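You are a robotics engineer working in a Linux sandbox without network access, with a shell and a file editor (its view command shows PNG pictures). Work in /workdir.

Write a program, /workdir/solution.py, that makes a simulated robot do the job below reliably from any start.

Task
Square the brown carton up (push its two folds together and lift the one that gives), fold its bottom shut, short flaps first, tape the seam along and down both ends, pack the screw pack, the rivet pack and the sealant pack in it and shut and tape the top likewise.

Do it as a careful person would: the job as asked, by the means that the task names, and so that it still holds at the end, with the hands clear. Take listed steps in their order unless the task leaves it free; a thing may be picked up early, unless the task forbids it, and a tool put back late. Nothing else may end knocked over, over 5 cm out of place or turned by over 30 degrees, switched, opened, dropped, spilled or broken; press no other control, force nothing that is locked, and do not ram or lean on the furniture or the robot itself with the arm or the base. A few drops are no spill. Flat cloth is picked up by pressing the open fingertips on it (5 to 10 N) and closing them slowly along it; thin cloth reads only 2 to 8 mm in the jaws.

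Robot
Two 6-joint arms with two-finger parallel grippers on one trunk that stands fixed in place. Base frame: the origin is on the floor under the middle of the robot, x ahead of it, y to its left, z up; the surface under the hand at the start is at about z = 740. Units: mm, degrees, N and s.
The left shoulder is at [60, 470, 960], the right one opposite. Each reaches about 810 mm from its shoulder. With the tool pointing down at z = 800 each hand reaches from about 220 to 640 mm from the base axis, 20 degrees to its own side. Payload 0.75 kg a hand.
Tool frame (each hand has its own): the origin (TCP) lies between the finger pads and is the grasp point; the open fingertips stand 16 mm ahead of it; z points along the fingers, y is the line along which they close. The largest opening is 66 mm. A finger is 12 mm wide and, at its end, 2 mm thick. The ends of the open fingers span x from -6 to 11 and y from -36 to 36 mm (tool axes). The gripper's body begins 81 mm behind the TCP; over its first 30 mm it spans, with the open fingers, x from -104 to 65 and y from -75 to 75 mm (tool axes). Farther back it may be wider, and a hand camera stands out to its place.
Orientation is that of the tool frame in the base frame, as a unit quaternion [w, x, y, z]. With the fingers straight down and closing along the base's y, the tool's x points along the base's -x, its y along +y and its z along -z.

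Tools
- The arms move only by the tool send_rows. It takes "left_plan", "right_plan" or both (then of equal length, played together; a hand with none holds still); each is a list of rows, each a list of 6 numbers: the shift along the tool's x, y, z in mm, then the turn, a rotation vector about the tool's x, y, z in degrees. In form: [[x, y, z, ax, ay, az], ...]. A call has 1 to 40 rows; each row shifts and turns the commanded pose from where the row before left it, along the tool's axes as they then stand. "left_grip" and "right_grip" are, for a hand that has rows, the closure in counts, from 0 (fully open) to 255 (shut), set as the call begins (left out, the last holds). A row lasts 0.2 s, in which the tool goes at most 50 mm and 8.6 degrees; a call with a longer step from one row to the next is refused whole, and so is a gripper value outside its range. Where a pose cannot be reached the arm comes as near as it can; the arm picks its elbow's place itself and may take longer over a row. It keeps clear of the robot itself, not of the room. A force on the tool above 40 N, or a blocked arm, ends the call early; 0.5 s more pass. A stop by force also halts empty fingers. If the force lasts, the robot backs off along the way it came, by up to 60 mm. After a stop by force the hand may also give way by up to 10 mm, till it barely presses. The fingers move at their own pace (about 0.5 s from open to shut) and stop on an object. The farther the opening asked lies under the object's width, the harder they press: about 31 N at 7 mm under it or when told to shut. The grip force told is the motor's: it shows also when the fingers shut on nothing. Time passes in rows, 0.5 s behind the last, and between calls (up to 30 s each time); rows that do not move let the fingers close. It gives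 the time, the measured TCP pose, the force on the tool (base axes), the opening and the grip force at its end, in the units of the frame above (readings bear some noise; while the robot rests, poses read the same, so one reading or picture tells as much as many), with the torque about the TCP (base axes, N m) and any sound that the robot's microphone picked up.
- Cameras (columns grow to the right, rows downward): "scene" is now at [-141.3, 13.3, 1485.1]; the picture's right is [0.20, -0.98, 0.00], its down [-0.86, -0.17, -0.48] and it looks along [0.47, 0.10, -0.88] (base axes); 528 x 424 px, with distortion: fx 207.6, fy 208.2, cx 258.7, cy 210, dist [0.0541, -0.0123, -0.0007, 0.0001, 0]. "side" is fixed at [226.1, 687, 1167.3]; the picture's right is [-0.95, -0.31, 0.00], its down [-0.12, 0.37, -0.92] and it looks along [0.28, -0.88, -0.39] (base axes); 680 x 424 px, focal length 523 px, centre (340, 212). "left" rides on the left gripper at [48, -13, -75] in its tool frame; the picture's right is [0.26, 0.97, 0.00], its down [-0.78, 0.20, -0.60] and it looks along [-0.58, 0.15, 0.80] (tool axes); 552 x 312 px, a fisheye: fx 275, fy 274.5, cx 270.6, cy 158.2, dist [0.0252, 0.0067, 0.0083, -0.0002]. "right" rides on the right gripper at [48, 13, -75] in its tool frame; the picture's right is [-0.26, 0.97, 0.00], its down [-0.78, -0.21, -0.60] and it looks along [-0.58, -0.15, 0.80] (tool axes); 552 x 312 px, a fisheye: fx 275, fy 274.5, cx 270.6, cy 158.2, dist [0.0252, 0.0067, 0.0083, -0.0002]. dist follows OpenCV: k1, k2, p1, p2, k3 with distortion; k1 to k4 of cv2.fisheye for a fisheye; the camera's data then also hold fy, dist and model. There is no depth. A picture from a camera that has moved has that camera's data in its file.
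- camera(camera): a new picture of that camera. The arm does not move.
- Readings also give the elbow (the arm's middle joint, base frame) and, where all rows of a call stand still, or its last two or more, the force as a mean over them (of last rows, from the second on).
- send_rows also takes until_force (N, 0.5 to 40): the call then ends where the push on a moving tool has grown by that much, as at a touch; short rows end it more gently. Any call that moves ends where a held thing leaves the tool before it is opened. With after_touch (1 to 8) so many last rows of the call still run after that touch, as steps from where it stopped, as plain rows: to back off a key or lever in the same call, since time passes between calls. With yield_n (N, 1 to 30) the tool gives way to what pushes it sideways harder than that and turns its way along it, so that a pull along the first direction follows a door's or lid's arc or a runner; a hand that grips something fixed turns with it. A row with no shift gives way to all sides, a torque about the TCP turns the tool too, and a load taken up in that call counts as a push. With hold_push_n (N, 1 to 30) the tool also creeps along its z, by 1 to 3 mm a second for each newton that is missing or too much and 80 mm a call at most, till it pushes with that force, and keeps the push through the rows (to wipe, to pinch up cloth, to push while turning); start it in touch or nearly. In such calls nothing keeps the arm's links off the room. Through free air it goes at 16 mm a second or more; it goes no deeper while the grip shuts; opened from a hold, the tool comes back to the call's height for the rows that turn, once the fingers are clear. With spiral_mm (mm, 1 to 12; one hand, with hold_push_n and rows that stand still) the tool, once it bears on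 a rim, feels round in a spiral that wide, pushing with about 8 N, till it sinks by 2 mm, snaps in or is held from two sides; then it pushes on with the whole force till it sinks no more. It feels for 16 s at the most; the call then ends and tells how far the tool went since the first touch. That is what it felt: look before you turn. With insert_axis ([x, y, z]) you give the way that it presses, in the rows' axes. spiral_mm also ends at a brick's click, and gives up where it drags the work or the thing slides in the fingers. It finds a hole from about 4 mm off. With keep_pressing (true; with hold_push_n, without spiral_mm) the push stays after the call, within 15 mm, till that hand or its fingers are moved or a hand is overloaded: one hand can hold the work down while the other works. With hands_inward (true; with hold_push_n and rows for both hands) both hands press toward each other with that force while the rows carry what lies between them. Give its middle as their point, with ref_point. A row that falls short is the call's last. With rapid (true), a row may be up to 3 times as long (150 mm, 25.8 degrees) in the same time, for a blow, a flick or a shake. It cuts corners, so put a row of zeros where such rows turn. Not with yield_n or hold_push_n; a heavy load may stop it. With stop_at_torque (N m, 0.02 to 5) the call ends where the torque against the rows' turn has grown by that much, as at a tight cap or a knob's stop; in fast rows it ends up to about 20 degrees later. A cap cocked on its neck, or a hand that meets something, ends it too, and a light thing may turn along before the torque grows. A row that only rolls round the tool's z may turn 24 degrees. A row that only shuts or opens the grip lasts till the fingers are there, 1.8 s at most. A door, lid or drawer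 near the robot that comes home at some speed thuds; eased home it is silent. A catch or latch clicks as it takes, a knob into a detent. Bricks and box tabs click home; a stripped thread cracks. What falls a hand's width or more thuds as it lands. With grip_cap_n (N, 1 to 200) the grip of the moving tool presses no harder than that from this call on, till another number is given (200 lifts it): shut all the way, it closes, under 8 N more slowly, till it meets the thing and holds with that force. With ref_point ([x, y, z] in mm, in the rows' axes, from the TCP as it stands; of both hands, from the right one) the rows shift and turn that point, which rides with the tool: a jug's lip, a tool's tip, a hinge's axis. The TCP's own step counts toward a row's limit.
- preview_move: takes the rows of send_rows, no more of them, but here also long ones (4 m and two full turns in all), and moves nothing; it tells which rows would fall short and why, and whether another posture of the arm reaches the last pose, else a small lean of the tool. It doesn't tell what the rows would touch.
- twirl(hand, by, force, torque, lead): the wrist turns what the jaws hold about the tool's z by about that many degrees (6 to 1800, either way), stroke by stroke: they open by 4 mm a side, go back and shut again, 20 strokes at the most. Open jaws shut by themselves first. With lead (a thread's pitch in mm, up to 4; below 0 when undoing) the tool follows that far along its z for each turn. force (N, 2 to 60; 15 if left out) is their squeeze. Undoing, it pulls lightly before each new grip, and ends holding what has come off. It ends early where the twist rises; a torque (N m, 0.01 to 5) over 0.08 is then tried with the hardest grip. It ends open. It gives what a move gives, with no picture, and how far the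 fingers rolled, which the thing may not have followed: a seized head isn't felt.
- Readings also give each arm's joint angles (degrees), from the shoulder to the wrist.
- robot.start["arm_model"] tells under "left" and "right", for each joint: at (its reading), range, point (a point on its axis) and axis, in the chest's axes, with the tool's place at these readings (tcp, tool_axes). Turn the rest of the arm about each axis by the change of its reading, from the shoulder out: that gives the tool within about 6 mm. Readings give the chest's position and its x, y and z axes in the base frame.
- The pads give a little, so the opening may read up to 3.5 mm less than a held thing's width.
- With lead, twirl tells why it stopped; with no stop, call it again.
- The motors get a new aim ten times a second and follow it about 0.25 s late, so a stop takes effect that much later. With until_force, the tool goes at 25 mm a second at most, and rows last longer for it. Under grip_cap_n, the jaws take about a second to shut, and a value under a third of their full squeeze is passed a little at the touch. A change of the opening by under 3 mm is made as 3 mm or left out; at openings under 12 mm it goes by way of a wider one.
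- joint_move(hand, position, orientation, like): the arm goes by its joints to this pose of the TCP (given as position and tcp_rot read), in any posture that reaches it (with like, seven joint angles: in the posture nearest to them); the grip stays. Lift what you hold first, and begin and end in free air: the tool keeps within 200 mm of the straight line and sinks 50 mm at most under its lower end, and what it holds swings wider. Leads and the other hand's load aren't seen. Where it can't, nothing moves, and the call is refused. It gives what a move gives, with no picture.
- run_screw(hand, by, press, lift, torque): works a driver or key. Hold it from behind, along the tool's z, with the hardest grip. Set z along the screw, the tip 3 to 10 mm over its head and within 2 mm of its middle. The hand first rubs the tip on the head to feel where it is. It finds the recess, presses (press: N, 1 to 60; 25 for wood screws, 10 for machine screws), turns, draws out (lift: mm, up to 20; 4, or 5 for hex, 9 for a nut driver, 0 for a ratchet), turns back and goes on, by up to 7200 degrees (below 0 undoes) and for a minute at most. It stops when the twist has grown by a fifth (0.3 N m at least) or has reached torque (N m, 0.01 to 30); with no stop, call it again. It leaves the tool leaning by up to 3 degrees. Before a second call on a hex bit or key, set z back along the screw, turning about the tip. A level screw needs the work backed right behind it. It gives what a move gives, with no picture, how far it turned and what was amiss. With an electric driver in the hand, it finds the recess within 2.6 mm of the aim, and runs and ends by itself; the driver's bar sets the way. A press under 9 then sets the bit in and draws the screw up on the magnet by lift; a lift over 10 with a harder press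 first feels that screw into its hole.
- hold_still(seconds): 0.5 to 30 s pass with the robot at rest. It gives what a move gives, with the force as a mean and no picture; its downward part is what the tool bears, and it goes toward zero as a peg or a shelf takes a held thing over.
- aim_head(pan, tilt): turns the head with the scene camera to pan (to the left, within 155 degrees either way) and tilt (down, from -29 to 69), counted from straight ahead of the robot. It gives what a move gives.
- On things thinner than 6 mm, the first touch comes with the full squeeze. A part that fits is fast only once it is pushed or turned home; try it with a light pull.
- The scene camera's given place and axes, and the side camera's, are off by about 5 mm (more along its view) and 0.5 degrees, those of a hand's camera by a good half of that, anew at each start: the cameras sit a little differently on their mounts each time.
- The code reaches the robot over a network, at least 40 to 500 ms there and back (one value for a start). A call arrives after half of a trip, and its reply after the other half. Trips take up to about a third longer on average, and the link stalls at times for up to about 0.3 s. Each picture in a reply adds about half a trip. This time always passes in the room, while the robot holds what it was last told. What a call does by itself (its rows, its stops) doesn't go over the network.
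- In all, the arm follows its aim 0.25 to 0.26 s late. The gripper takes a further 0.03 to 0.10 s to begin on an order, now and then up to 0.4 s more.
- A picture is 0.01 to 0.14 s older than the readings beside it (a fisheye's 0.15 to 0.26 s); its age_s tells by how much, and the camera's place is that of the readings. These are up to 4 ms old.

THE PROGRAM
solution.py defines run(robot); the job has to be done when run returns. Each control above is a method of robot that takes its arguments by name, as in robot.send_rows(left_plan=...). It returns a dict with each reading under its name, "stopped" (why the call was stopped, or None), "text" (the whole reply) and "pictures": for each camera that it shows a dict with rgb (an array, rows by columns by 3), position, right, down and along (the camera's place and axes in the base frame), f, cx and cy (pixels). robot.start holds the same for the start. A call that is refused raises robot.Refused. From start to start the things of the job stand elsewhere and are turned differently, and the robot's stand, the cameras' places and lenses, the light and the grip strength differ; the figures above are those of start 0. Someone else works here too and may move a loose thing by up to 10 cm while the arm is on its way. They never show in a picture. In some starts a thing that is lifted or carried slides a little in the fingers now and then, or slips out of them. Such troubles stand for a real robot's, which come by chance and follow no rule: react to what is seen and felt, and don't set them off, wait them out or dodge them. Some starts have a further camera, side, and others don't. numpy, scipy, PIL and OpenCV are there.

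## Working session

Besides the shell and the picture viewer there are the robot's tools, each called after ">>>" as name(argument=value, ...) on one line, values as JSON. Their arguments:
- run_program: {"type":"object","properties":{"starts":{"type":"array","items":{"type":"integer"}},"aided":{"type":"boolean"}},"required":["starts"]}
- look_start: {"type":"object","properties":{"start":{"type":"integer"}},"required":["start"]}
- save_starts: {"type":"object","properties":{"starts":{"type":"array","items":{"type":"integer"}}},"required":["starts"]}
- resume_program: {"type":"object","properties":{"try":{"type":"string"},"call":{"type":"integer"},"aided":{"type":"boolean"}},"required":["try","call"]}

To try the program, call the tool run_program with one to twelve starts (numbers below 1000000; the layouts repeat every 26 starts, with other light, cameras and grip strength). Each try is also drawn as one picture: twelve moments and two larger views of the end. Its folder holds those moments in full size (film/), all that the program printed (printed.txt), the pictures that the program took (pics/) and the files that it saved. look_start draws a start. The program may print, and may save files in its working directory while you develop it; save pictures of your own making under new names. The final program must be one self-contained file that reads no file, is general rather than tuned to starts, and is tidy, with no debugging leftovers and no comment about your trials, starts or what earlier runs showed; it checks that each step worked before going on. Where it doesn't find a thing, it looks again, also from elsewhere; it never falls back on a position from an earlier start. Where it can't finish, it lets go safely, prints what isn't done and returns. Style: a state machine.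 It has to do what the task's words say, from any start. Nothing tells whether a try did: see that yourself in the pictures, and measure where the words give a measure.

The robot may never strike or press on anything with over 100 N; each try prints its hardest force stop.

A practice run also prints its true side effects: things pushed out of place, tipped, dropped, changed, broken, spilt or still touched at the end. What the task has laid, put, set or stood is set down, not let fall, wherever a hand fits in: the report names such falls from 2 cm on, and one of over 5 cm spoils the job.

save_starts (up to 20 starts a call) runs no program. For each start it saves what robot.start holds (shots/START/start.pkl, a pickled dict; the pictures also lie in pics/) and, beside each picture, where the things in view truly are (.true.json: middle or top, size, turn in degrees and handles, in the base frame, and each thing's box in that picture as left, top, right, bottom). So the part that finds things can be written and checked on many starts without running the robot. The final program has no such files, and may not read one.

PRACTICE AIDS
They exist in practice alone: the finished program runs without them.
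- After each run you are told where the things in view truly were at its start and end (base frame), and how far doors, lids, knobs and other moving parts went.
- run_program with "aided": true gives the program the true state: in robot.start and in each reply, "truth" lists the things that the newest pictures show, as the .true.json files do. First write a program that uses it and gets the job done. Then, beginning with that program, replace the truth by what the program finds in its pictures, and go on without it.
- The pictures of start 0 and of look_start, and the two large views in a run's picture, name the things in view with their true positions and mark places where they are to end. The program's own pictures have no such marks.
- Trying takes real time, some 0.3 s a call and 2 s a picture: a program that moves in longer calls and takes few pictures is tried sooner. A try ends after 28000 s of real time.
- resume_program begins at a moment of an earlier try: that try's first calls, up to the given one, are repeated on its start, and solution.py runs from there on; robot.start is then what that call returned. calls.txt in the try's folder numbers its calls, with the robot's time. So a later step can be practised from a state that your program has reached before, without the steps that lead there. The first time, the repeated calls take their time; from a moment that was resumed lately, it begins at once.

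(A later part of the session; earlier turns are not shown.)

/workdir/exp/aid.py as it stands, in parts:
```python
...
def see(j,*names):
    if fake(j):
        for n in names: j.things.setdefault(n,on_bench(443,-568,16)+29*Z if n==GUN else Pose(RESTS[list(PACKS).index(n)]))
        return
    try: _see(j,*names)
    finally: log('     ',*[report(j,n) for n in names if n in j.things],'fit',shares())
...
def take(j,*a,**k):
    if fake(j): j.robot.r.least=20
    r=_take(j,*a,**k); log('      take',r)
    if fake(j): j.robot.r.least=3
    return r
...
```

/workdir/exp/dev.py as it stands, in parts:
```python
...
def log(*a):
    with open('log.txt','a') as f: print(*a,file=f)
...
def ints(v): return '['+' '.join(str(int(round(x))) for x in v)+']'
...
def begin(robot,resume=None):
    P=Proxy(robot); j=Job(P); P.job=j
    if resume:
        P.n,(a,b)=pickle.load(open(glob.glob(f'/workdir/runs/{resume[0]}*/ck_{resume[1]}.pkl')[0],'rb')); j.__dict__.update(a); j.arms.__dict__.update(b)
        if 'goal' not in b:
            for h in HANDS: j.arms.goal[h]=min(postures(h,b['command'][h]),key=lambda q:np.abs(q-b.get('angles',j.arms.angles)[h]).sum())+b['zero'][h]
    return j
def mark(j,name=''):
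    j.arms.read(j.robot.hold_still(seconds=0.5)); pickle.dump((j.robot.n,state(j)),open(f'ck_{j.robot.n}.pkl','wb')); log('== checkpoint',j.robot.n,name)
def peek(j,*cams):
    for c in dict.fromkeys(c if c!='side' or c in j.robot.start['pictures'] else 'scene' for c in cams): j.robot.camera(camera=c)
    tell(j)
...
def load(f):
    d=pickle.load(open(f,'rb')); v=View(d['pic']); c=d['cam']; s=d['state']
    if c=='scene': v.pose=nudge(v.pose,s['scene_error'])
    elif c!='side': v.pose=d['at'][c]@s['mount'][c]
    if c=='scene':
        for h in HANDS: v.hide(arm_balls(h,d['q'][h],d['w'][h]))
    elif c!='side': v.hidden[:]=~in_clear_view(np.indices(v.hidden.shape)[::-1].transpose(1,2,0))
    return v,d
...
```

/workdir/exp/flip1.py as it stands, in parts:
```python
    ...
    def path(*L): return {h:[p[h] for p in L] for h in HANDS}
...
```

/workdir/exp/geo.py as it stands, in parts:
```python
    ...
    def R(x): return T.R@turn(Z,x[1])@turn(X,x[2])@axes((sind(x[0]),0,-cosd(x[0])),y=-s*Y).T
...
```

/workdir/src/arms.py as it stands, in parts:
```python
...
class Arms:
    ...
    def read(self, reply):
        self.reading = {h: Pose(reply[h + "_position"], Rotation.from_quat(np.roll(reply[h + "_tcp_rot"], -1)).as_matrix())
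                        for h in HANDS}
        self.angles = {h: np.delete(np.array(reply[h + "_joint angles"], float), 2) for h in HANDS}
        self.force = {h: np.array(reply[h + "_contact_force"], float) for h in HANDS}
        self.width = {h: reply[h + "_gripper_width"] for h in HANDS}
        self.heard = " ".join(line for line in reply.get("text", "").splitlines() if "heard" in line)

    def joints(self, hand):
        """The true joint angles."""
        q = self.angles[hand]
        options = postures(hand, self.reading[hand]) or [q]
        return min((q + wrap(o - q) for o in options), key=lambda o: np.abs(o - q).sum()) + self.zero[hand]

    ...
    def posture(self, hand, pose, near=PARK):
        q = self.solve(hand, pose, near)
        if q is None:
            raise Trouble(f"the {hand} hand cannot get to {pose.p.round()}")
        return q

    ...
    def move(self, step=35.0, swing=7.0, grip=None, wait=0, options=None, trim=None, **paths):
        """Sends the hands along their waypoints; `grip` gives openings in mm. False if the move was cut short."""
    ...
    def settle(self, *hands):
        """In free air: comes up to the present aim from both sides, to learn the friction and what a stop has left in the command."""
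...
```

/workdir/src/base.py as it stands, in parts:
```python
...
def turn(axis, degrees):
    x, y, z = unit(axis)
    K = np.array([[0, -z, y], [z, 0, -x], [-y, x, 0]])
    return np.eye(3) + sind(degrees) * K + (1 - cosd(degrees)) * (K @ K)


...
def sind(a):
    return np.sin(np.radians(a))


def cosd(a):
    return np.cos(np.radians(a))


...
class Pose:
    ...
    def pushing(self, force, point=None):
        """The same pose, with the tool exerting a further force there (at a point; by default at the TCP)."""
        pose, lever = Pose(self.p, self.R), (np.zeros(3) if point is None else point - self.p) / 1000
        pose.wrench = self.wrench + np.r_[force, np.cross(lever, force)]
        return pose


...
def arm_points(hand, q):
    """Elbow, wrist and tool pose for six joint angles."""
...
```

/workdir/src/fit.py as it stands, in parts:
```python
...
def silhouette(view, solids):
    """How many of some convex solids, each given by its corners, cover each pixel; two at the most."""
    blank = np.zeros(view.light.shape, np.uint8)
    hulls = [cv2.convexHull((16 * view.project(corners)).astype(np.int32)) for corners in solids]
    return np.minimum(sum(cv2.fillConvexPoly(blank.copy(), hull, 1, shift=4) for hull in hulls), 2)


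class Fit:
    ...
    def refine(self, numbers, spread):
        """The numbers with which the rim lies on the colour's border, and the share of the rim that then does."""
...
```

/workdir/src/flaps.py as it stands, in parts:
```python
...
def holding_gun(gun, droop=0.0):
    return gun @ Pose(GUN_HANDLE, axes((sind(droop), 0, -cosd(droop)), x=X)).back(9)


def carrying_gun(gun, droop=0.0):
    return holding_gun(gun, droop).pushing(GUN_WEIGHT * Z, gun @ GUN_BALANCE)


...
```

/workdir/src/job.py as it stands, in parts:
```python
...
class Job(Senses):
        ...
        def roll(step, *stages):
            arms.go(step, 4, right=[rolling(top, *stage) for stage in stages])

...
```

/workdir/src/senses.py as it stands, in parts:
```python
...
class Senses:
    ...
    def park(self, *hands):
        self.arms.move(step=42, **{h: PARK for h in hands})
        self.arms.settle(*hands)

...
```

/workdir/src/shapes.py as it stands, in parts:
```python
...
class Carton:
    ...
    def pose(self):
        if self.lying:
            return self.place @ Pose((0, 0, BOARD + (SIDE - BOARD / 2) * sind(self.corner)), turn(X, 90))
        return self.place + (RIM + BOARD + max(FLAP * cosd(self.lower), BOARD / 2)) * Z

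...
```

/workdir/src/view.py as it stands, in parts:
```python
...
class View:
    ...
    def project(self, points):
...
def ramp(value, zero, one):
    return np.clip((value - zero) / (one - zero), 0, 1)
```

View /workdir/v/a.png

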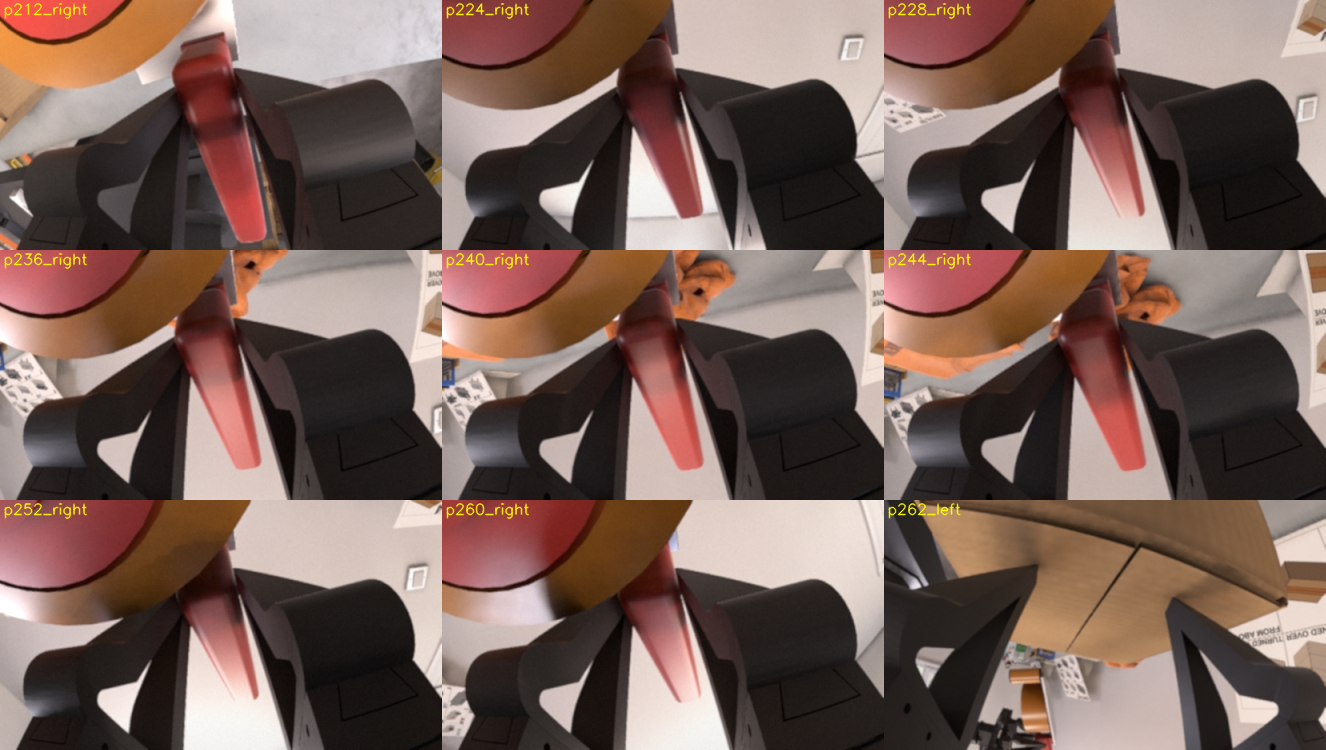

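```bash
cd /workdir
cat > exp/t_held.py <<'E'
import sys; sys.path.insert(0,'/workdir/exp')
from dev import *
def seat(droop,dx,dz): return holding_gun(Pose((dx,0,dz)),droop).inv()
def parts(pose):
    sec=[(y,z) for a,b in ((10,8),(8.5,11.5),(5,13)) for y in (-a,a) for z in (-b,b)]
    return [pose@[(x,-18+y,-1+z) for x in (-152,-27) for y,z in sec], pose@[(37+37*cosd(a),9+37*sind(a),26) for a in range(0,360,15)]]
ims=[]
for f in sorted(sum((glob.glob(a) for a in sys.argv[1:]),[])):
    v,d=load(f)
    if not 18<d['w']['right']<30: continue
    T=d['at']['right']; v.hidden[:]=0
    col=ramp(v.red-v.yellow,0.1,0.3)
    fit=Fit(v,col,lambda *n: parts(T@seat(*n)))
    sc={n:((silhouette(v,fit.solids(*n))>0)*(col-0.4)).sum() for n in itertools.product(range(-24,66,4),(-10,-5,0,5,10),(-5,0,5))}
    n0=vec(*max(sc,key=sc.get)); n,share=fit.refine(n0,vec(10,5,5))
    t=d['truth'].get('red tape gun'); o=''
    if t:
        ax=T.R.T@(vec(*t['centre'])-t['handles'][0]); o=f"true droop {np.degrees(np.arctan2(ax[2],ax[0])):.0f} centre err {ints(T.R.T@((T@seat(*n)).p-vec(*t['centre'])+3*X))}"
    print(f[-22:],ints(n0),n,round(share,2),o)
    im=v.rgb.copy()
    for s in fit.solids(*n): cv2.polylines(im,[cv2.convexHull(v.project(s).astype(np.int32))],True,(0,255,0),1)
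    ims.append(im[:,:420,::-1]); ims.append(np.dstack([col*255]*3).astype(np.uint8)[:,:420])
k=np.linspace(0,len(ims)//2-1,4).round().astype(int)
cv2.imwrite('/workdir/v/a.png',np.vstack([np.hstack([ims[2*i+r] for i in k]) for r in (0,1)]))
E
python3 exp/t_held.py 'runs/072*/p*_right.pkl'
```

```text
start34/p212_right.pkl [4 0 -5] [ 9.7  3.  -7.1] 0.68 true droop 2 centre err [4 -4 -2]
start34/p216_right.pkl [4 0 -5] [ 3.  -0.6 -2.8] 0.66 true droop 3 centre err [0 4 3]
start34/p220_right.pkl [4 0 -5] [ 9.9  4.1 -9.2] 0.55 true droop 2 centre err [-4 4 2]
start34/p224_right.pkl [-8 0 -5] [-4.7  2.9 -3.2] 0.43 true droop -9 centre err [-2 4 6]
start34/p228_right.pkl [-8 0 0] [-7.9  1.3 -0.3] 0.36 true droop -9 centre err [-4 3 6]
start34/p232_right.pkl [-8 0 0] [-7.9  1.2 -0.3] 0.31 true droop -9 centre err [-4 3 6]
start34/p236_right.pkl [-8 0 0] [-1.5  3.2 -7.3] 0.38 true droop -9 centre err [-6 3 3]
start34/p240_right.pkl [-8 0 0] [-7.6 -0.7 -1.8] 0.33 true droop -9 centre err [-4 3 3]
start34/p244_right.pkl [-4 0 -5] [-0.5  2.9 -6.3] 0.47 true droop -8 centre err [-8 4 3]
start34/p248_right.pkl [-8 0 0] [-1.2  2.7 -7.5] 0.41 true droop -8 centre err [-6 4 3]
start34/p252_right.pkl [-16 0 0] [-7.6  4.4 -8.4] 0.37 true droop -17 centre err [-5 3 5]
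start34/p256_right.pkl [-16 0 0] [-13.6   2.4  -1.9] 0.46 true droop -17 centre err [-2 3 6]
start34/p260_right.pkl [-8 5 -5] [-9.   5.1 -4.8] 0.47 true droop -17 centre err [-3 0 7]
```

View /workdir/v/a.png

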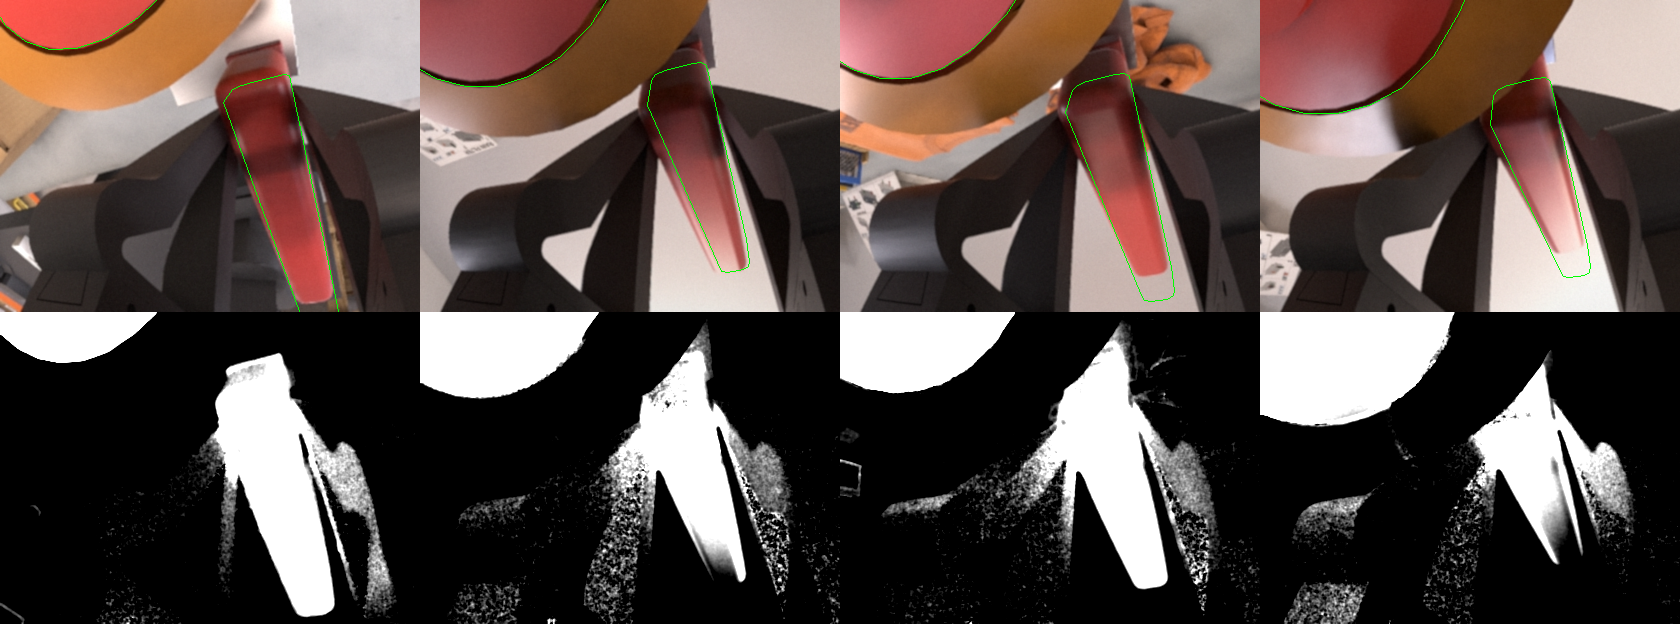

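```bash
cd /workdir && cat > exp/t_held.py <<'E'
import sys,time; sys.path.insert(0,'/workdir/exp')
from dev import *
def seat(droop,dx,dz,dy=0,tw=0): return Pose((0,dy,0),turn(Z,tw))@holding_gun(Pose((dx,0,dz)),droop).inv()
def parts(pose):
    sec=[(y,z) for a,b in ((10.5,9),(6,13)) for y in (-a,a) for z in (-b,b)]
    return [pose@[(x,-18+y,-1+z) for x in (-152,-22) for y,z in sec], pose@[(37+37*cosd(a),9+37*sind(a),26) for a in range(0,360,15)]]
ims=[]
for f in sorted(sum((glob.glob(a) for a in sys.argv[1:]),[])):
    v,d=load(f)
    if not 18<d['w']['right']<30: continue
    T=d['at']['right']; v.hidden[:]=0; t0=time.time()
    col=ramp(v.red-v.yellow,0.08,0.25)*ramp(v.light,0.15,0.25)
    solids=lambda *n: parts(T@seat(*n))
    sp=vec(1e3,5,4,3,3)
    score=lambda n: (col-0.4)[silhouette(v,solids(*n))>0].sum()-60*((n/sp)**2).sum()
    n=n0=max((vec(a,0,0,0,0) for a in range(-24,66,4)),key=score)
    from scipy.optimize import minimize
    n=minimize(lambda n:-score(n),n0,method='Nelder-Mead',options=dict(initial_simplex=n0+4*np.eye(6,5),xatol=0.2,fatol=5)).x
    share=col[silhouette(v,solids(*n))>0].mean()
    t=d['truth'].get('red tape gun'); o=''
    if t:
        ax=T.R.T@(vec(*t['centre'])-t['handles'][0]); o=f"true droop {np.degrees(np.arctan2(ax[2],ax[0])):.0f} centre err {ints(T.R.T@((T@seat(*n)).p-vec(*t['centre'])+3*X))}"
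    print(f[-22:],ints(n0[:1]),n,round(share,2),o,round(time.time()-t0,1))
    im=v.rgb.copy()
    for s in solids(*n): cv2.polylines(im,[cv2.convexHull(v.project(s).astype(np.int32))],True,(0,255,0),1)
    ims.append(im[:,:420,::-1]); ims.append(np.dstack([col*255]*3).astype(np.uint8)[:,:420])
k=np.linspace(0,len(ims)//2-1,4).round().astype(int)
cv2.imwrite('/workdir/v/a.png',np.vstack([np.hstack([ims[2*i+r] for i in k]) for r in (0,1)]))
E
python3 exp/t_held.py 'runs/072*/p*_right.pkl'
cat > solution.py <<'E'
import sys; sys.path.insert(0,'/workdir/exp')
from aid import *
def shot(j):
    j.robot.hold_still(seconds=0.5); peek(j,'right','scene'); t=j.robot.seen.get('red tape gun'); log(t['centre'],t['tilt'])
def run(robot):
    j=begin(robot,('062',174)); arms=j.arms; arms.unsettled={'right'}; arms.friction={h:FRICTION for h in HANDS}; j.park('right')
    j.see(GUN); j.take(GUN, "right", holding_gun(Pose()), 250, 44); shot(j)
    arms.go(25, 6, right=arms.posture("right", holding_gun(GUN_STAND + 90 * Z, 48), LEVEL)); shot(j)
    arms.go(10, right=[carrying_gun(GUN_STAND + 10 * Z, 48), holding_gun(GUN_STAND, 48).pushing(-10 * Z)]); shot(j)
    for d in (36,24,12,0):
        arms.go(swing=4, right=holding_gun(GUN_STAND, d).pushing(-10 * Z)); shot(j)
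    arms.go(right=carrying_gun(GUN_STAND + 140 * Z)); shot(j); mark(j)
E
ls -d runs/062*
```

```text
start34/p212_right.pkl [4] [ 4.   0.1 -2.2 -0.8  0.4] 0.98 true droop 2 centre err [6 -4 -1] 0.1
start34/p216_right.pkl [4] [ 3.7 -0.2  0.3 -1.8 -0.2] 0.96 true droop 3 centre err [-1 2 7] 0.1
start34/p220_right.pkl [4] [ 3.5 -0.   0.5 -2.3 -0.1] 0.95 true droop 2 centre err [-1 2 7] 0.0
start34/p224_right.pkl [-8] [-7.7  1.5  0.2 -1.5  0.7] 0.93 true droop -9 centre err [-1 3 7] 0.0
start34/p228_right.pkl [-8] [-7.4  1.4 -1.2 -1.5  1.1] 0.92 true droop -9 centre err [-3 2 6] 0.1
start34/p232_right.pkl [-8] [-7.2  1.3 -1.1 -1.4  0.9] 0.96 true droop -9 centre err [-4 2 6] 0.1
start34/p236_right.pkl [-8] [-7.   1.1 -1.4 -1.4  0.9] 0.97 true droop -9 centre err [-4 2 5] 0.1
start34/p240_right.pkl [-8] [-6.1  1.  -1.2 -1.6  0.5] 0.98 true droop -9 centre err [-5 2 5] 0.0
start34/p244_right.pkl [-8] [-6.1  0.7 -1.6 -1.2  0.8] 0.98 true droop -8 centre err [-6 3 3] 0.1
start34/p248_right.pkl [-8] [-6.4  0.8 -1.6 -1.5  0.6] 0.97 true droop -8 centre err [-4 3 5] 0.0
start34/p252_right.pkl [-16] [-15.5   1.5  -0.3  -1.4   0.6] 0.84 true droop -17 centre err [-2 2 7] 0.0
start34/p256_right.pkl [-16] [-16.2   1.6   0.9  -1.3   0.5] 0.84 true droop -17 centre err [-1 2 7] 0.1
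start34/p260_right.pkl [-16] [-14.8   1.8  -1.4  -1.3   1. ] 0.88 true droop -17 centre err [0 0 6] 0.1
runs/062_start75
```

>>> resume_program(try="062_start75", call=174, aided=true)

```text
start 75: the program ran to its end; ended at 400 s after 47 calls; force stops 0; side effects: parcel back bottom is still touched; parcel front bottom is still touched; parcel gun is still touched; parcel screws is still touched; parcel rivets is still touched; parcel sealant is still touched; picture: runs/073_start75/film.png
truly, at the start (base frame, mm): brown carton middle [426.0, -145.0, 742.0], turned -90.0 degrees; screw pack middle [327.0, 110.0, 760.0], turned -103.0 degrees; brown carton inside top [382.0, -145.0, 828.0], turned -90.0 degrees; rivet pack middle [467.0, 156.0, 758.0], turned -95.0 degrees; sealant pack middle [556.0, 111.0, 757.0], turned -10.0 degrees; brown carton left wall middle [426.0, -110.0, 749.0], turned to 2.0 degrees (shut 90.0, open 0.0); brown carton left bottom flap middle [336.0, -110.0, 749.0], turned to 0.0 degrees (shut 90.0, open 0.0); brown carton front bottom flap middle [333.0, -145.0, 742.0], turned to 0.0 degrees (shut 90.0, open 0.0); brown carton back wall middle [427.0, -315.0, 752.0], turned to 178.0 degrees (shut 90.0, open 0.0); brown carton back bottom flap middle [334.0, -315.0, 752.0], turned to 0.0 degrees (shut 90.0, open 0.0); brown carton left top flap middle [516.0, -109.0, 749.0], turned to 0.0 degrees (shut 90.0, open 0.0); brown carton front top flap middle [520.0, -144.0, 742.0], turned to 0.0 degrees (shut 90.0, open 0.0); brown carton right bottom flap middle [338.0, -350.0, 745.0], turned to -0.0 degrees (shut 90.0, open 0.0); brown carton right wall middle [428.0, -350.0, 745.0], turned to 2.0 degrees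 (shut 90.0, open 0.0); brown carton back top flap middle [521.0, -314.0, 752.0], turned to 0.0 degrees (shut 90.0, open 0.0); brown carton right top flap middle [517.0, -349.0, 745.0], turned to -0.0 degrees (shut 90.0, open 0.0)
truly, at the end (base frame, mm): brown carton middle [320.0, -179.0, 876.0], turned -79.0 degrees; screw pack middle [85.0, -1.0, 853.0], turned -90.0 degrees; brown carton inside top [405.0, -163.0, 921.0], turned -79.0 degrees; rivet pack middle [81.0, 104.0, 851.0], turned -90.0 degrees; sealant pack middle [85.0, -106.0, 850.0], turned 90.0 degrees; brown carton left bottom flap middle [390.0, -86.0, 923.0], turned to 90.0 degrees (shut 90.0, open 0.0); red tape gun middle [512.0, -523.0, 1031.0], turned -3.0 degrees; brown carton left wall middle [383.0, -44.0, 876.0], turned to 89.8 degrees (shut 90.0, open 0.0); brown carton back bottom flap middle [448.0, -156.0, 927.0], turned to 90.3 degrees (shut 90.0, open 0.0); brown carton front bottom flap middle [362.0, -171.0, 927.0], turned to 90.3 degrees (shut 90.0, open 0.0); brown carton back wall middle [490.0, -148.0, 876.0], turned to 90.2 degrees (shut 90.0, open 0.0); brown carton left top flap middle [383.0, -43.0, 787.0], turned to -0.4 degrees (shut 90.0, open 0.0); brown carton right bottom flap middle [419.0, -241.0, 923.0], turned to 90.0 degrees (shut 90.0, open 0.0); brown carton front top flap middle [321.0, -179.0, 783.0], turned to 1.8 degrees (shut 90.0, open 0.0); brown carton right wall middle [427.0, -283.0, 876.0], turned to 89.8 degrees (shut 90.0, open 0.0); brown carton right top flap middle [427.0, -283.0, 787.0], turned to 0.5 degrees (shut 90.0, open 0.0)
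truly, parts that move: brown carton left wall turns from 90 (shut) to 0 (open) degrees: 2 at the start, 2 to 89.8 on the way, 89.8 at the end; brown carton left bottom flap turns from 90 (shut) to 0 (open) degrees: 0 at the start, 0 to 90 on the way, 90 at the end; brown carton front bottom flap turns from 90 (shut) to 0 (open) degrees: 0 at the start, 0 to 90.3 on the way, 90.3 at the end; brown carton back wall turns from 90 (shut) to 0 (open) degrees: 178 at the start, 90.2 to 178 on the way, 90.2 at the end; brown carton back bottom flap turns from 90 (shut) to 0 (open) degrees: 0 at the start, 0 to 90.3 on the way, 90.3 at the end; brown carton left top flap turns from 90 (shut) to 0 (open) degrees: 0 at the start, -0.4 to 0 on the way, -0.4 at the end; brown carton front top flap turns from 90 (shut) to 0 (open) degrees: 0 at the start, 0 to 2.2 on the way, 1.8 at the end; brown carton right bottom flap turns from 90 (shut) to 0 (open) degrees: -0 at the start, -0 to 90 on the way, 90 at the end
```

```bash
cd /workdir && d=$(ls -d runs/073*); grep -v "truth@" $d/log.txt | cut -c1-100 | tail -18 | paste - - ; python3 exp/t_held.py 'runs/073*/p*_right.pkl'
```

```text
#189 t370 R[405 -600 1021] e[-1 -1 -5] a1 F[1 0 -8] w22	      take True
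[433.0, -573.0, 979.0] 49	#193 t378 R[491 -508 1024] e[-1 0 -10] a1 F[6 0 -2] w22
[495.0, -525.0, 972.0] 89	#197 t382 R[493 -507 944] e[1 2 0] a1 F[1 0 13] w22
[498.0, -522.0, 892.0] 90	#201 t385 R[488 -506 936] e[-2 2 -6] a2 F[1 -3 7] w24
[495.0, -517.0, 885.0] 90	#205 t388 R[486 -507 929] e[-4 1 -11] a2 F[1 0 7] w25
[495.0, -515.0, 880.0] 92	#209 t391 R[485 -505 925] e[-5 3 -14] a3 F[0 1 4] w25
[503.0, -514.0, 878.0] 103	#213 t394 R[483 -505 919] e[-6 3 -18] a4 F[0 -1 1] w24
[510.0, -517.0, 875.0] 113	#217 t397 R[489 -505 1074] e[0 3 -3] a1 F[2 1 -9] w22
[512.0, -523.0, 1031.0] 109	== checkpoint 221 
start75/p191_right.pkl [52] [59.2  4.2 -8.3  1.2 -2.7] 0.98 true droop 49 centre err [-4 0 -4] 0.1
start75/p195_right.pkl [56] [58.1  2.6 -6.5  0.4 -2.2] 0.97 true droop 49 centre err [-4 -2 -2] 0.1
start75/p199_right.pkl [60] [60.   3.4 -7.1  0.4 -0.4] 0.97 true droop 48 centre err [-5 -2 -2] 0.1
start75/p203_right.pkl [64] [54.3  4.3 -6.  -0.4  5.2] 0.97 true droop 37 centre err [-7 -4 1] 0.1
start75/p207_right.pkl [64] [53.1  5.6 -4.6 -0.9  7.6] 0.95 true droop 28 centre err [-11 -6 7] 0.1
start75/p211_right.pkl [64] [52.6  5.  -3.5 -1.1  7.6] 0.94 true droop 27 centre err [-12 -7 9] 0.1
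start75/p215_right.pkl [60] [45.4  4.3 -3.5 -0.8  6.8] 0.95 true droop 27 centre err [-9 -5 6] 0.1
start75/p219_right.pkl [24] [26.9  1.4 -4.2  0.  -1. ] 0.95 true droop 19 centre err [-4 -2 1] 0.1
```

View /workdir/v/a.png

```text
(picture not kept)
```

```bash
cd /workdir
python3 - <<'E'
import json,numpy as np
for l in open('/workdir/runs/070_start34/joints2.txt'):
    h,n,g,q,*_=json.loads(l)
    if h=='right' and n>=210: print(n,np.round(g).astype(int),np.round(np.array(q)-g).astype(int))
E
cat dry.py
```

```text
210 [-21  -5 102   0  83 159] [0 0 1 0 0 0]
211 [ -5  -9 115   0  32   0] [0 1 0 0 1 0]
212 [ -5  -1 126   0  14   0] [ 0  1  1  1  0 -1]
213 [ -5  18 146   0 -75   0] [0 0 0 0 1 1]
214 [ -5 -12 141   0 -39   0] [ 0  0 -1  0  0  1]
217 [ -8   3 145 -26 -60  50] [ 0 -1 -1 -1  1  1]
218 [ -1   2 147 -18 -60  55] [-1  0  0  0  0  0]
219 [ -1  -8 144 -21 -48  63] [ 0  0 -1 -1  0  1]
221 [ 32 -18 136  35 -32 -34] [ 0 -1  0  1  0  0]
222 [ 52  -9 126  60 -46 -58] [0 0 0 0 0 0]
226 [ 72  15  97  77 -61 -85] [ 0 -1  1  0  0  0]
227 [ 75  22  87  80 -63 -94] [0 0 0 0 0 0]
228 [  78   33   77   80  -66 -122] [ 0 -1  0  0  0  0]
229 [  79   40   76   78  -67 -122] [ 0 -2 -1 -2  0 -1]
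231 [  79   42   71   80  -67 -116] [ 0 -1  1 -1  0  0]
233 [ 79  39  69  82 -66 -98] [ 0 -1  1 -1  0  0]
234 [ 28 -24 127  50 -19 -49] [-1  0  0 -3  1  3]
#!/usr/bin/env python3
# kinematic dry run of solution.py: prints the joint angles after each move with -v
import sys,os,runpy; sys.path.insert(0,'/workdir/exp'); os.makedirs('/tmp/dry',exist_ok=True); os.chdir('/tmp/dry'); open('log.txt','w')
import dev; from dev import *
class Fake:
    Refused=KeyError; least=3
    def __init__(s):
        s.start=pickle.load(open('/workdir/shots/75/start.pkl' if os.path.exists('/workdir/shots/75') else '/workdir/shots/23/start.pkl','rb')); s.a=Arms(s); s.t=0
    def reply(s,**k):
        r=dict(s.start,text='',stopped=None,clock=s.t)
        for h in HANDS:
            c=s.a.command[h]; q=s.a.angles[h]
            r.update({h+'_position':c.p,h+'_tcp_rot':np.roll(Rotation.from_matrix(c.R).as_quat(),1),h+'_joint angles':np.insert(q,2,0),h+'_gripper_width':s.a.width[h]})
        return r
    def send_rows(s,**k):
        o=''; QQ={}
        for h in HANDS:
            if h+'_grip' in k: s.a.width[h]=max(s.least,66*(1-k[h+'_grip']/255))
            Q=[]
            for row in k.get(h+'_plan',[]):
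                s.a.command[h]=nudge(s.a.command[h],row); s.a.reading[h]=s.a.command[h]; s.a.angles[h]=s.a.joints(h); Q.append(s.a.angles[h])
            if Q: QQ[h]=Q=np.array(Q); n=len(Q); o+=f' {h[0]} {s.a.command[h].p.round()} {Q[-1].round()} |J5|>{np.abs(Q[:,4]).min():.0f}'
        s.t+=n*.2+.7; assert s.t<1500
        import geo
        best=min(geo.apart(*[geo.body(h,QQ[h][i] if h in QQ else s.a.angles[h],s.a.width[h]) for h in HANDS]) for i in range(n))
        if best[0]<25: print(f't{s.t:.0f} !! arms gap',*best)
        for h in QQ:
            P=np.concatenate([arm_points(h,q)[2]@hand_points(round(s.a.width[h])) for q in QQ[h]]); d=ROBOT_TABLE.distance(P)
            if d<15 or P[:,2].min()<745: print(f't{s.t:.0f} !! {h} table {d:.0f} lowest {P[:,2].min():.0f}')
        if '-v' in sys.argv: print(f't{s.t:.0f}',' '.join(o.replace('.','').split()))
        return s.reply()
    def camera(s,camera):
        r=s.reply(); r['pictures']=dict(r['pictures']); r['pictures'].setdefault(camera,r['pictures']['scene']); r['truth']=s.truth; return r
    def __getattr__(s,n): return s.reply
F=Fake(); b=dev.begin
def begin(robot,resume=None):
    F.truth=[]
    if resume: F.truth=[t for f in sorted(glob.glob(f'/workdir/runs/{resume[0]}*/p[0-9]*.pkl')) if int(f.split('/p')[-1][:3])<=resume[1] for t in pickle.load(open(f,'rb'))['truth'].values()]
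    j=b(robot,resume); F.a.command=dict(j.arms.command); F.a.angles=dict(j.arms.angles)
    F.a.reading=dict(F.a.command)
    for h in HANDS: F.a.angles[h]=F.a.joints(h)
    j.arms.read(F.reply()); return j
dev.begin=begin
runpy.run_path('/workdir/solution.py')['run'](F); print('dry ok, time',round(F.t))
```

```bash
cd /workdir && cat > solution.py <<'E'
import sys; sys.path.insert(0,'/workdir/exp')
from aid import *
import dev
def run(robot):
    j=begin(robot); a=j.arms; j.robot.quiet=True; h='right'; j.park(h)
    a.friction[h]=np.zeros(6); dev.sag=lambda h,q: np.zeros(6)
    def jm(q):
        P=arm_points(h,q)[2]; t=j.robot.clock
        r=j.robot.joint_move(hand=h,position=P.p.tolist(),orientation=np.roll(Rotation.from_matrix(P.R).as_quat(),1).tolist(),like=np.insert(q,2,0).tolist()); a.read(r)
        a.command[h],a.goal[h]=a.reading[h],a.joints(h); log('   jm',ints(a.joints(h)-q),round(r['clock']-t)); a.unsettled.add(h); a.settle(h); a.friction[h]=np.zeros(6)
    s=1
    for off in (0,0.7,2,3.5):
        for j4,d4,d6,d1 in ((0,0,0,0),(0,0,5,0),(0,0,5,1),(-45,3,0,1),(60,0,0,1),(20,3,3,2)):
            d5=7 if not d6 else 4.5
            Q=[vec(-5+k*d1,-15+k*d1/3,125-k*d1,j4+k*d4,k*d5+off*d5/7,k*d6) for k in range(3*s,-4*s,-s)]
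            a.move(right=Q[0])
            ok=a.move(step=49,swing=8.4,right=Q[1:]); e=a.joints(h)-Q[-1]
            log(off,(j4,d4,d6,d1),ok,ints(e))
            if not ok or np.abs(e).max()>15: jm(Q[-1])
            s=-s
E
```

```text
(no output)
```

>>> resume_program(try="070_start34", call=6, aided=true)

```text
start 34: the program ran to its end; ended at 121 s after 54 calls; force stops 0; side effects: none; picture: runs/074_start34/film.png
truly, at the start (base frame, mm): brown carton middle [357.0, -176.0, 742.0], turned -82.0 degrees; screw pack middle [309.0, 74.0, 760.0], turned 51.0 degrees; brown carton inside top [313.0, -182.0, 828.0], turned -82.0 degrees; rivet pack middle [396.0, 177.0, 758.0], turned -101.0 degrees; sealant pack middle [517.0, 76.0, 757.0], turned 70.0 degrees; brown carton back top flap middle [474.0, -331.0, 752.0], turned to 0.0 degrees (shut 90.0, open 0.0); brown carton back wall middle [381.0, -344.0, 752.0], turned to 178.0 degrees (shut 90.0, open 0.0); brown carton back bottom flap middle [288.0, -358.0, 752.0], turned to 0.0 degrees (shut 90.0, open 0.0); brown carton front top flap middle [450.0, -163.0, 742.0], turned to 0.0 degrees (shut 90.0, open 0.0); brown carton left top flap middle [441.0, -128.0, 749.0], turned to 0.0 degrees (shut 90.0, open 0.0); brown carton left wall middle [352.0, -141.0, 749.0], turned to 2.0 degrees (shut 90.0, open 0.0); brown carton front bottom flap middle [264.0, -189.0, 742.0], turned to 0.0 degrees (shut 90.0, open 0.0); red tape gun middle [409.0, -575.0, 769.0], turned -1.0 degrees; brown carton left bottom flap middle [263.0, -154.0, 749.0], turned to 0.0 degrees (shut 90.0, open 0.0); orange crew t-shirt middle [733.0, -553.0, 784.0], its own corners (two of the hem,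 then the upper outer ends) [[827.0, -545.0, 743.0], [723.0, -572.0, 742.0], [814.0, -424.0, 752.0], [802.0, -612.0, 741.0]], the middle of its top edge [623.0, -521.0, 744.0], 12% lying open; carton leaflet middle [752.0, 0.0, 873.0], turned -93.0 degrees
truly, at the end (base frame, mm): brown carton middle [357.0, -176.0, 742.0], turned -82.0 degrees; screw pack middle [309.0, 74.0, 760.0], turned 51.0 degrees; brown carton inside top [313.0, -182.0, 828.0], turned -82.0 degrees; rivet pack middle [396.0, 177.0, 758.0], turned -101.0 degrees; sealant pack middle [517.0, 76.0, 757.0], turned 70.0 degrees; brown carton back top flap middle [474.0, -331.0, 752.0], turned to 0.0 degrees (shut 90.0, open 0.0); red tape gun middle [409.0, -575.0, 769.0], turned -1.0 degrees; brown carton back wall middle [381.0, -344.0, 752.0], turned to 178.0 degrees (shut 90.0, open 0.0); orange crew t-shirt middle [733.0, -553.0, 784.0], its own corners (two of the hem, then the upper outer ends) [[827.0, -545.0, 743.0], [723.0, -572.0, 742.0], [814.0, -424.0, 752.0], [802.0, -612.0, 741.0]], the middle of its top edge [623.0, -521.0, 744.0], 12% lying open; brown carton back bottom flap middle [288.0, -358.0, 752.0], turned to 0.0 degrees (shut 90.0, open 0.0); brown carton front top flap middle [450.0, -163.0, 742.0], turned to 0.0 degrees (shut 90.0, open 0.0)
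truly, parts that move: brown carton back top flap turns from 90 (shut) to 0 (open) degrees: 0 at the start, 0 to 0 on the way, 0 at the end; brown carton back wall turns from 90 (shut) to 0 (open) degrees: 178 at the start, 178 to 178 on the way, 178 at the end; brown carton back bottom flap turns from 90 (shut) to 0 (open) degrees: 0 at the start, 0 to 0 on the way, 0 at the end; brown carton front top flap turns from 90 (shut) to 0 (open) degrees: 0 at the start, 0 to 0 on the way, 0 at the end; brown carton left top flap turns from 90 (shut) to 0 (open) degrees: 0 at the start, 0 to 0 on the way, 0 at the end; brown carton left wall turns from 90 (shut) to 0 (open) degrees: 2 at the start, 2 to 2 on the way, 2 at the end; brown carton front bottom flap turns from 90 (shut) to 0 (open) degrees: 0 at the start, 0 to 0 on the way, 0 at the end; brown carton left bottom flap turns from 90 (shut) to 0 (open) degrees: 0 at the start, 0 to 0 on the way, 0 at the end
```

```bash
cd /workdir && cut -c1-220 runs/074*/log.txt
```

```text
0 (0, 0, 0, 0) True [0 0 0 0 1 0]
0 (0, 0, 5, 0) True [0 0 0 -2 0 2]
0 (0, 0, 5, 1) True [1 1 0 2 1 -2]
0 (-45, 3, 0, 1) True [0 0 1 1 0 -1]
0 (60, 0, 0, 1) True [0 1 0 0 1 0]
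0 (20, 3, 3, 2) True [0 0 1 -1 0 1]
0.7 (0, 0, 0, 0) True [0 1 0 -1 0 1]
0.7 (0, 0, 5, 0) True [0 1 0 -1 0 1]
0.7 (0, 0, 5, 1) True [0 1 0 1 1 -1]
0.7 (-45, 3, 0, 1) True [0 0 1 1 0 -1]
0.7 (60, 0, 0, 1) True [0 1 0 -1 1 1]
0.7 (20, 3, 3, 2) True [0 0 1 -1 0 0]
2 (0, 0, 0, 0) True [0 1 1 1 1 -1]
2 (0, 0, 5, 0) True [0 1 1 1 0 -2]
2 (0, 0, 5, 1) True [0 1 0 0 1 0]
2 (-45, 3, 0, 1) True [-1 0 1 0 -1 0]
2 (60, 0, 0, 1) True [-1 2 0 -1 1 1]
2 (20, 3, 3, 2) True [0 0 1 1 0 -2]
3.5 (0, 0, 0, 0) True [0 1 0 -2 0 2]
3.5 (0, 0, 5, 0) True [0 1 1 0 0 0]
3.5 (0, 0, 5, 1) True [0 1 1 -4 0 4]
3.5 (-45, 3, 0, 1) True [0 0 1 0 0 0]
3.5 (60, 0, 0, 1) True [0 1 0 -1 1 1]
#51 t116 R[500 -518 1075] e[0 0 0] a0 F[-4 0 -1] w66 right hand out of reach, : row 3 (row 3: the arm can't take that pose from this posture; short by 10.0 mm and 4.0 degrees)
3.5 (20, 3, 3, 2) False [-7 -2 8 -28 -16 7]
   jm [0 0 1 -1 0 0] 2
```

```bash
cd /workdir && cat > exp/t_held2.py <<'E'
import sys,time; sys.path.insert(0,'/workdir/exp')
from dev import *
from scipy.optimize import minimize
def seat(droop,dx,dz,dy=0,tw=0): return Pose((0,dy,0),turn(Z,tw))@holding_gun(Pose((dx,0,dz)),droop).inv()
def parts(pose,m):
    w,h,c,x0,x1,hx,hy,hz,r=m
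    sec=[(y,z) for a,b in ((w,h-c),(w-c,h)) for y in (-a,a) for z in (-b,b)]
    return [pose@[(x,-18+y,z) for x in (x0,x1) for y,z in sec], pose@[(hx+r*cosd(a),hy+r*sind(a),hz) for a in range(0,360,15)]]
D=[]
for g,f in [(0,'072_start34/p212'),(0,'072_start34/p216'),(1,'072_start34/p240'),(1,'072_start34/p244'),(2,'072_start34/p260'),(3,'073_start75/p191'),(3,'073_start75/p195'),(4,'073_start75/p219'),(5,'072_start34/p203'),(5,'072_start34/p206'),(6,'073_start75/p182'),(6,'073_start75/p185')]:
    v,d=load(f'runs/{f}_right.pkl'); T=d['at']['right']; t=d['truth']['red tape gun']; ax=T.R.T@(vec(*t['centre'])-t['handles'][0])
    D.append((g,v,T,ramp(v.red-v.yellow,0.08,0.25)*ramp(v.light,0.15,0.25)-0.45,np.degrees(np.arctan2(ax[2],ax[0])),d['state']['things'][GUN]))
m=vec(10.5,13,4,-152,-22,37,9,26,37); S=np.zeros((7,4)); m0=m.copy()
def one(k,m,s):
    g,v,T,col,dr,G=D[k]; P=T@seat(dr,*s) if g<5 else G@Pose((s[0],s[2],s[1]),turn(Z,s[3]))
    return col[silhouette(v,parts(P,m))>0].sum()
def nm(f,x,s): return minimize(f,x,method='Nelder-Mead',options=dict(initial_simplex=x+s*np.eye(len(x)+1,len(x)),xatol=0.1,fatol=3)).x
for it in range(12):
    for g in range(7): S[g]=nm(lambda s:-sum(one(k,m,s) for k in range(len(D)) if D[k][0]==g)+3*(s**2).sum(),S[g],2)
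    m=nm(lambda m:-sum(one(k,m,S[D[k][0]]) for k in range(len(D)))+((m-m0)**2).sum(),m,2)
print(m); print(S)
for k,d in enumerate(D[:8]):
    sc=lambda n: d[3][silhouette(d[1],parts(d[2]@seat(*n),m))>0].sum()-60*((n/vec(1e3,5,4,3,3))**2).sum()
    n0=max((vec(a,0,0,0,0) for a in range(-24,66,4)),key=sc); print(round(d[4]),n0[0],nm(lambda n:-sc(n),n0,4))
E
ls runs/073*/*right.pkl | head -3; time python3 exp/t_held2.py
```

```text
runs/073_start75/p182_right.pkl
runs/073_start75/p185_right.pkl
runs/073_start75/p191_right.pkl
[  11.5   15.4    4.  -150.8  -22.6   36.5    9.7   24.5   36.8]
[[-1.  -0.9 -1.1  0.4]
 [-0.3 -0.7 -1.2  0.9]
 [ 2.2  1.1 -1.7  0.5]
 [ 1.3 -2.7  0.1  0.5]
 [-1.4 -0.3  0.1  0.8]
 [ 0.5  1.9  0.7 -0.1]
 [ 0.2  0.6  0.3 -1. ]]
2 4.0 [ 3.2 -0.9 -0.5 -1.3 -0. ]
3 4.0 [ 1.6 -1.1 -0.  -1.3  0.6]
-9 -8.0 [-8.3  0.2  0.1 -1.7  0.6]
-8 -8.0 [-8.5 -0.5 -0.8 -1.   1. ]
-17 -16.0 [-16.2   2.2   0.8  -1.5   0.4]
49 52.0 [52.2  0.  -2.6  0.2 -0.2]
49 52.0 [50.8  0.6 -2.1  0.   0.7]
19 24.0 [20.1 -0.9 -0.5  0.2  0.6]
real	0m30.333s
user	0m24.392s
sys	0m0.386s
```

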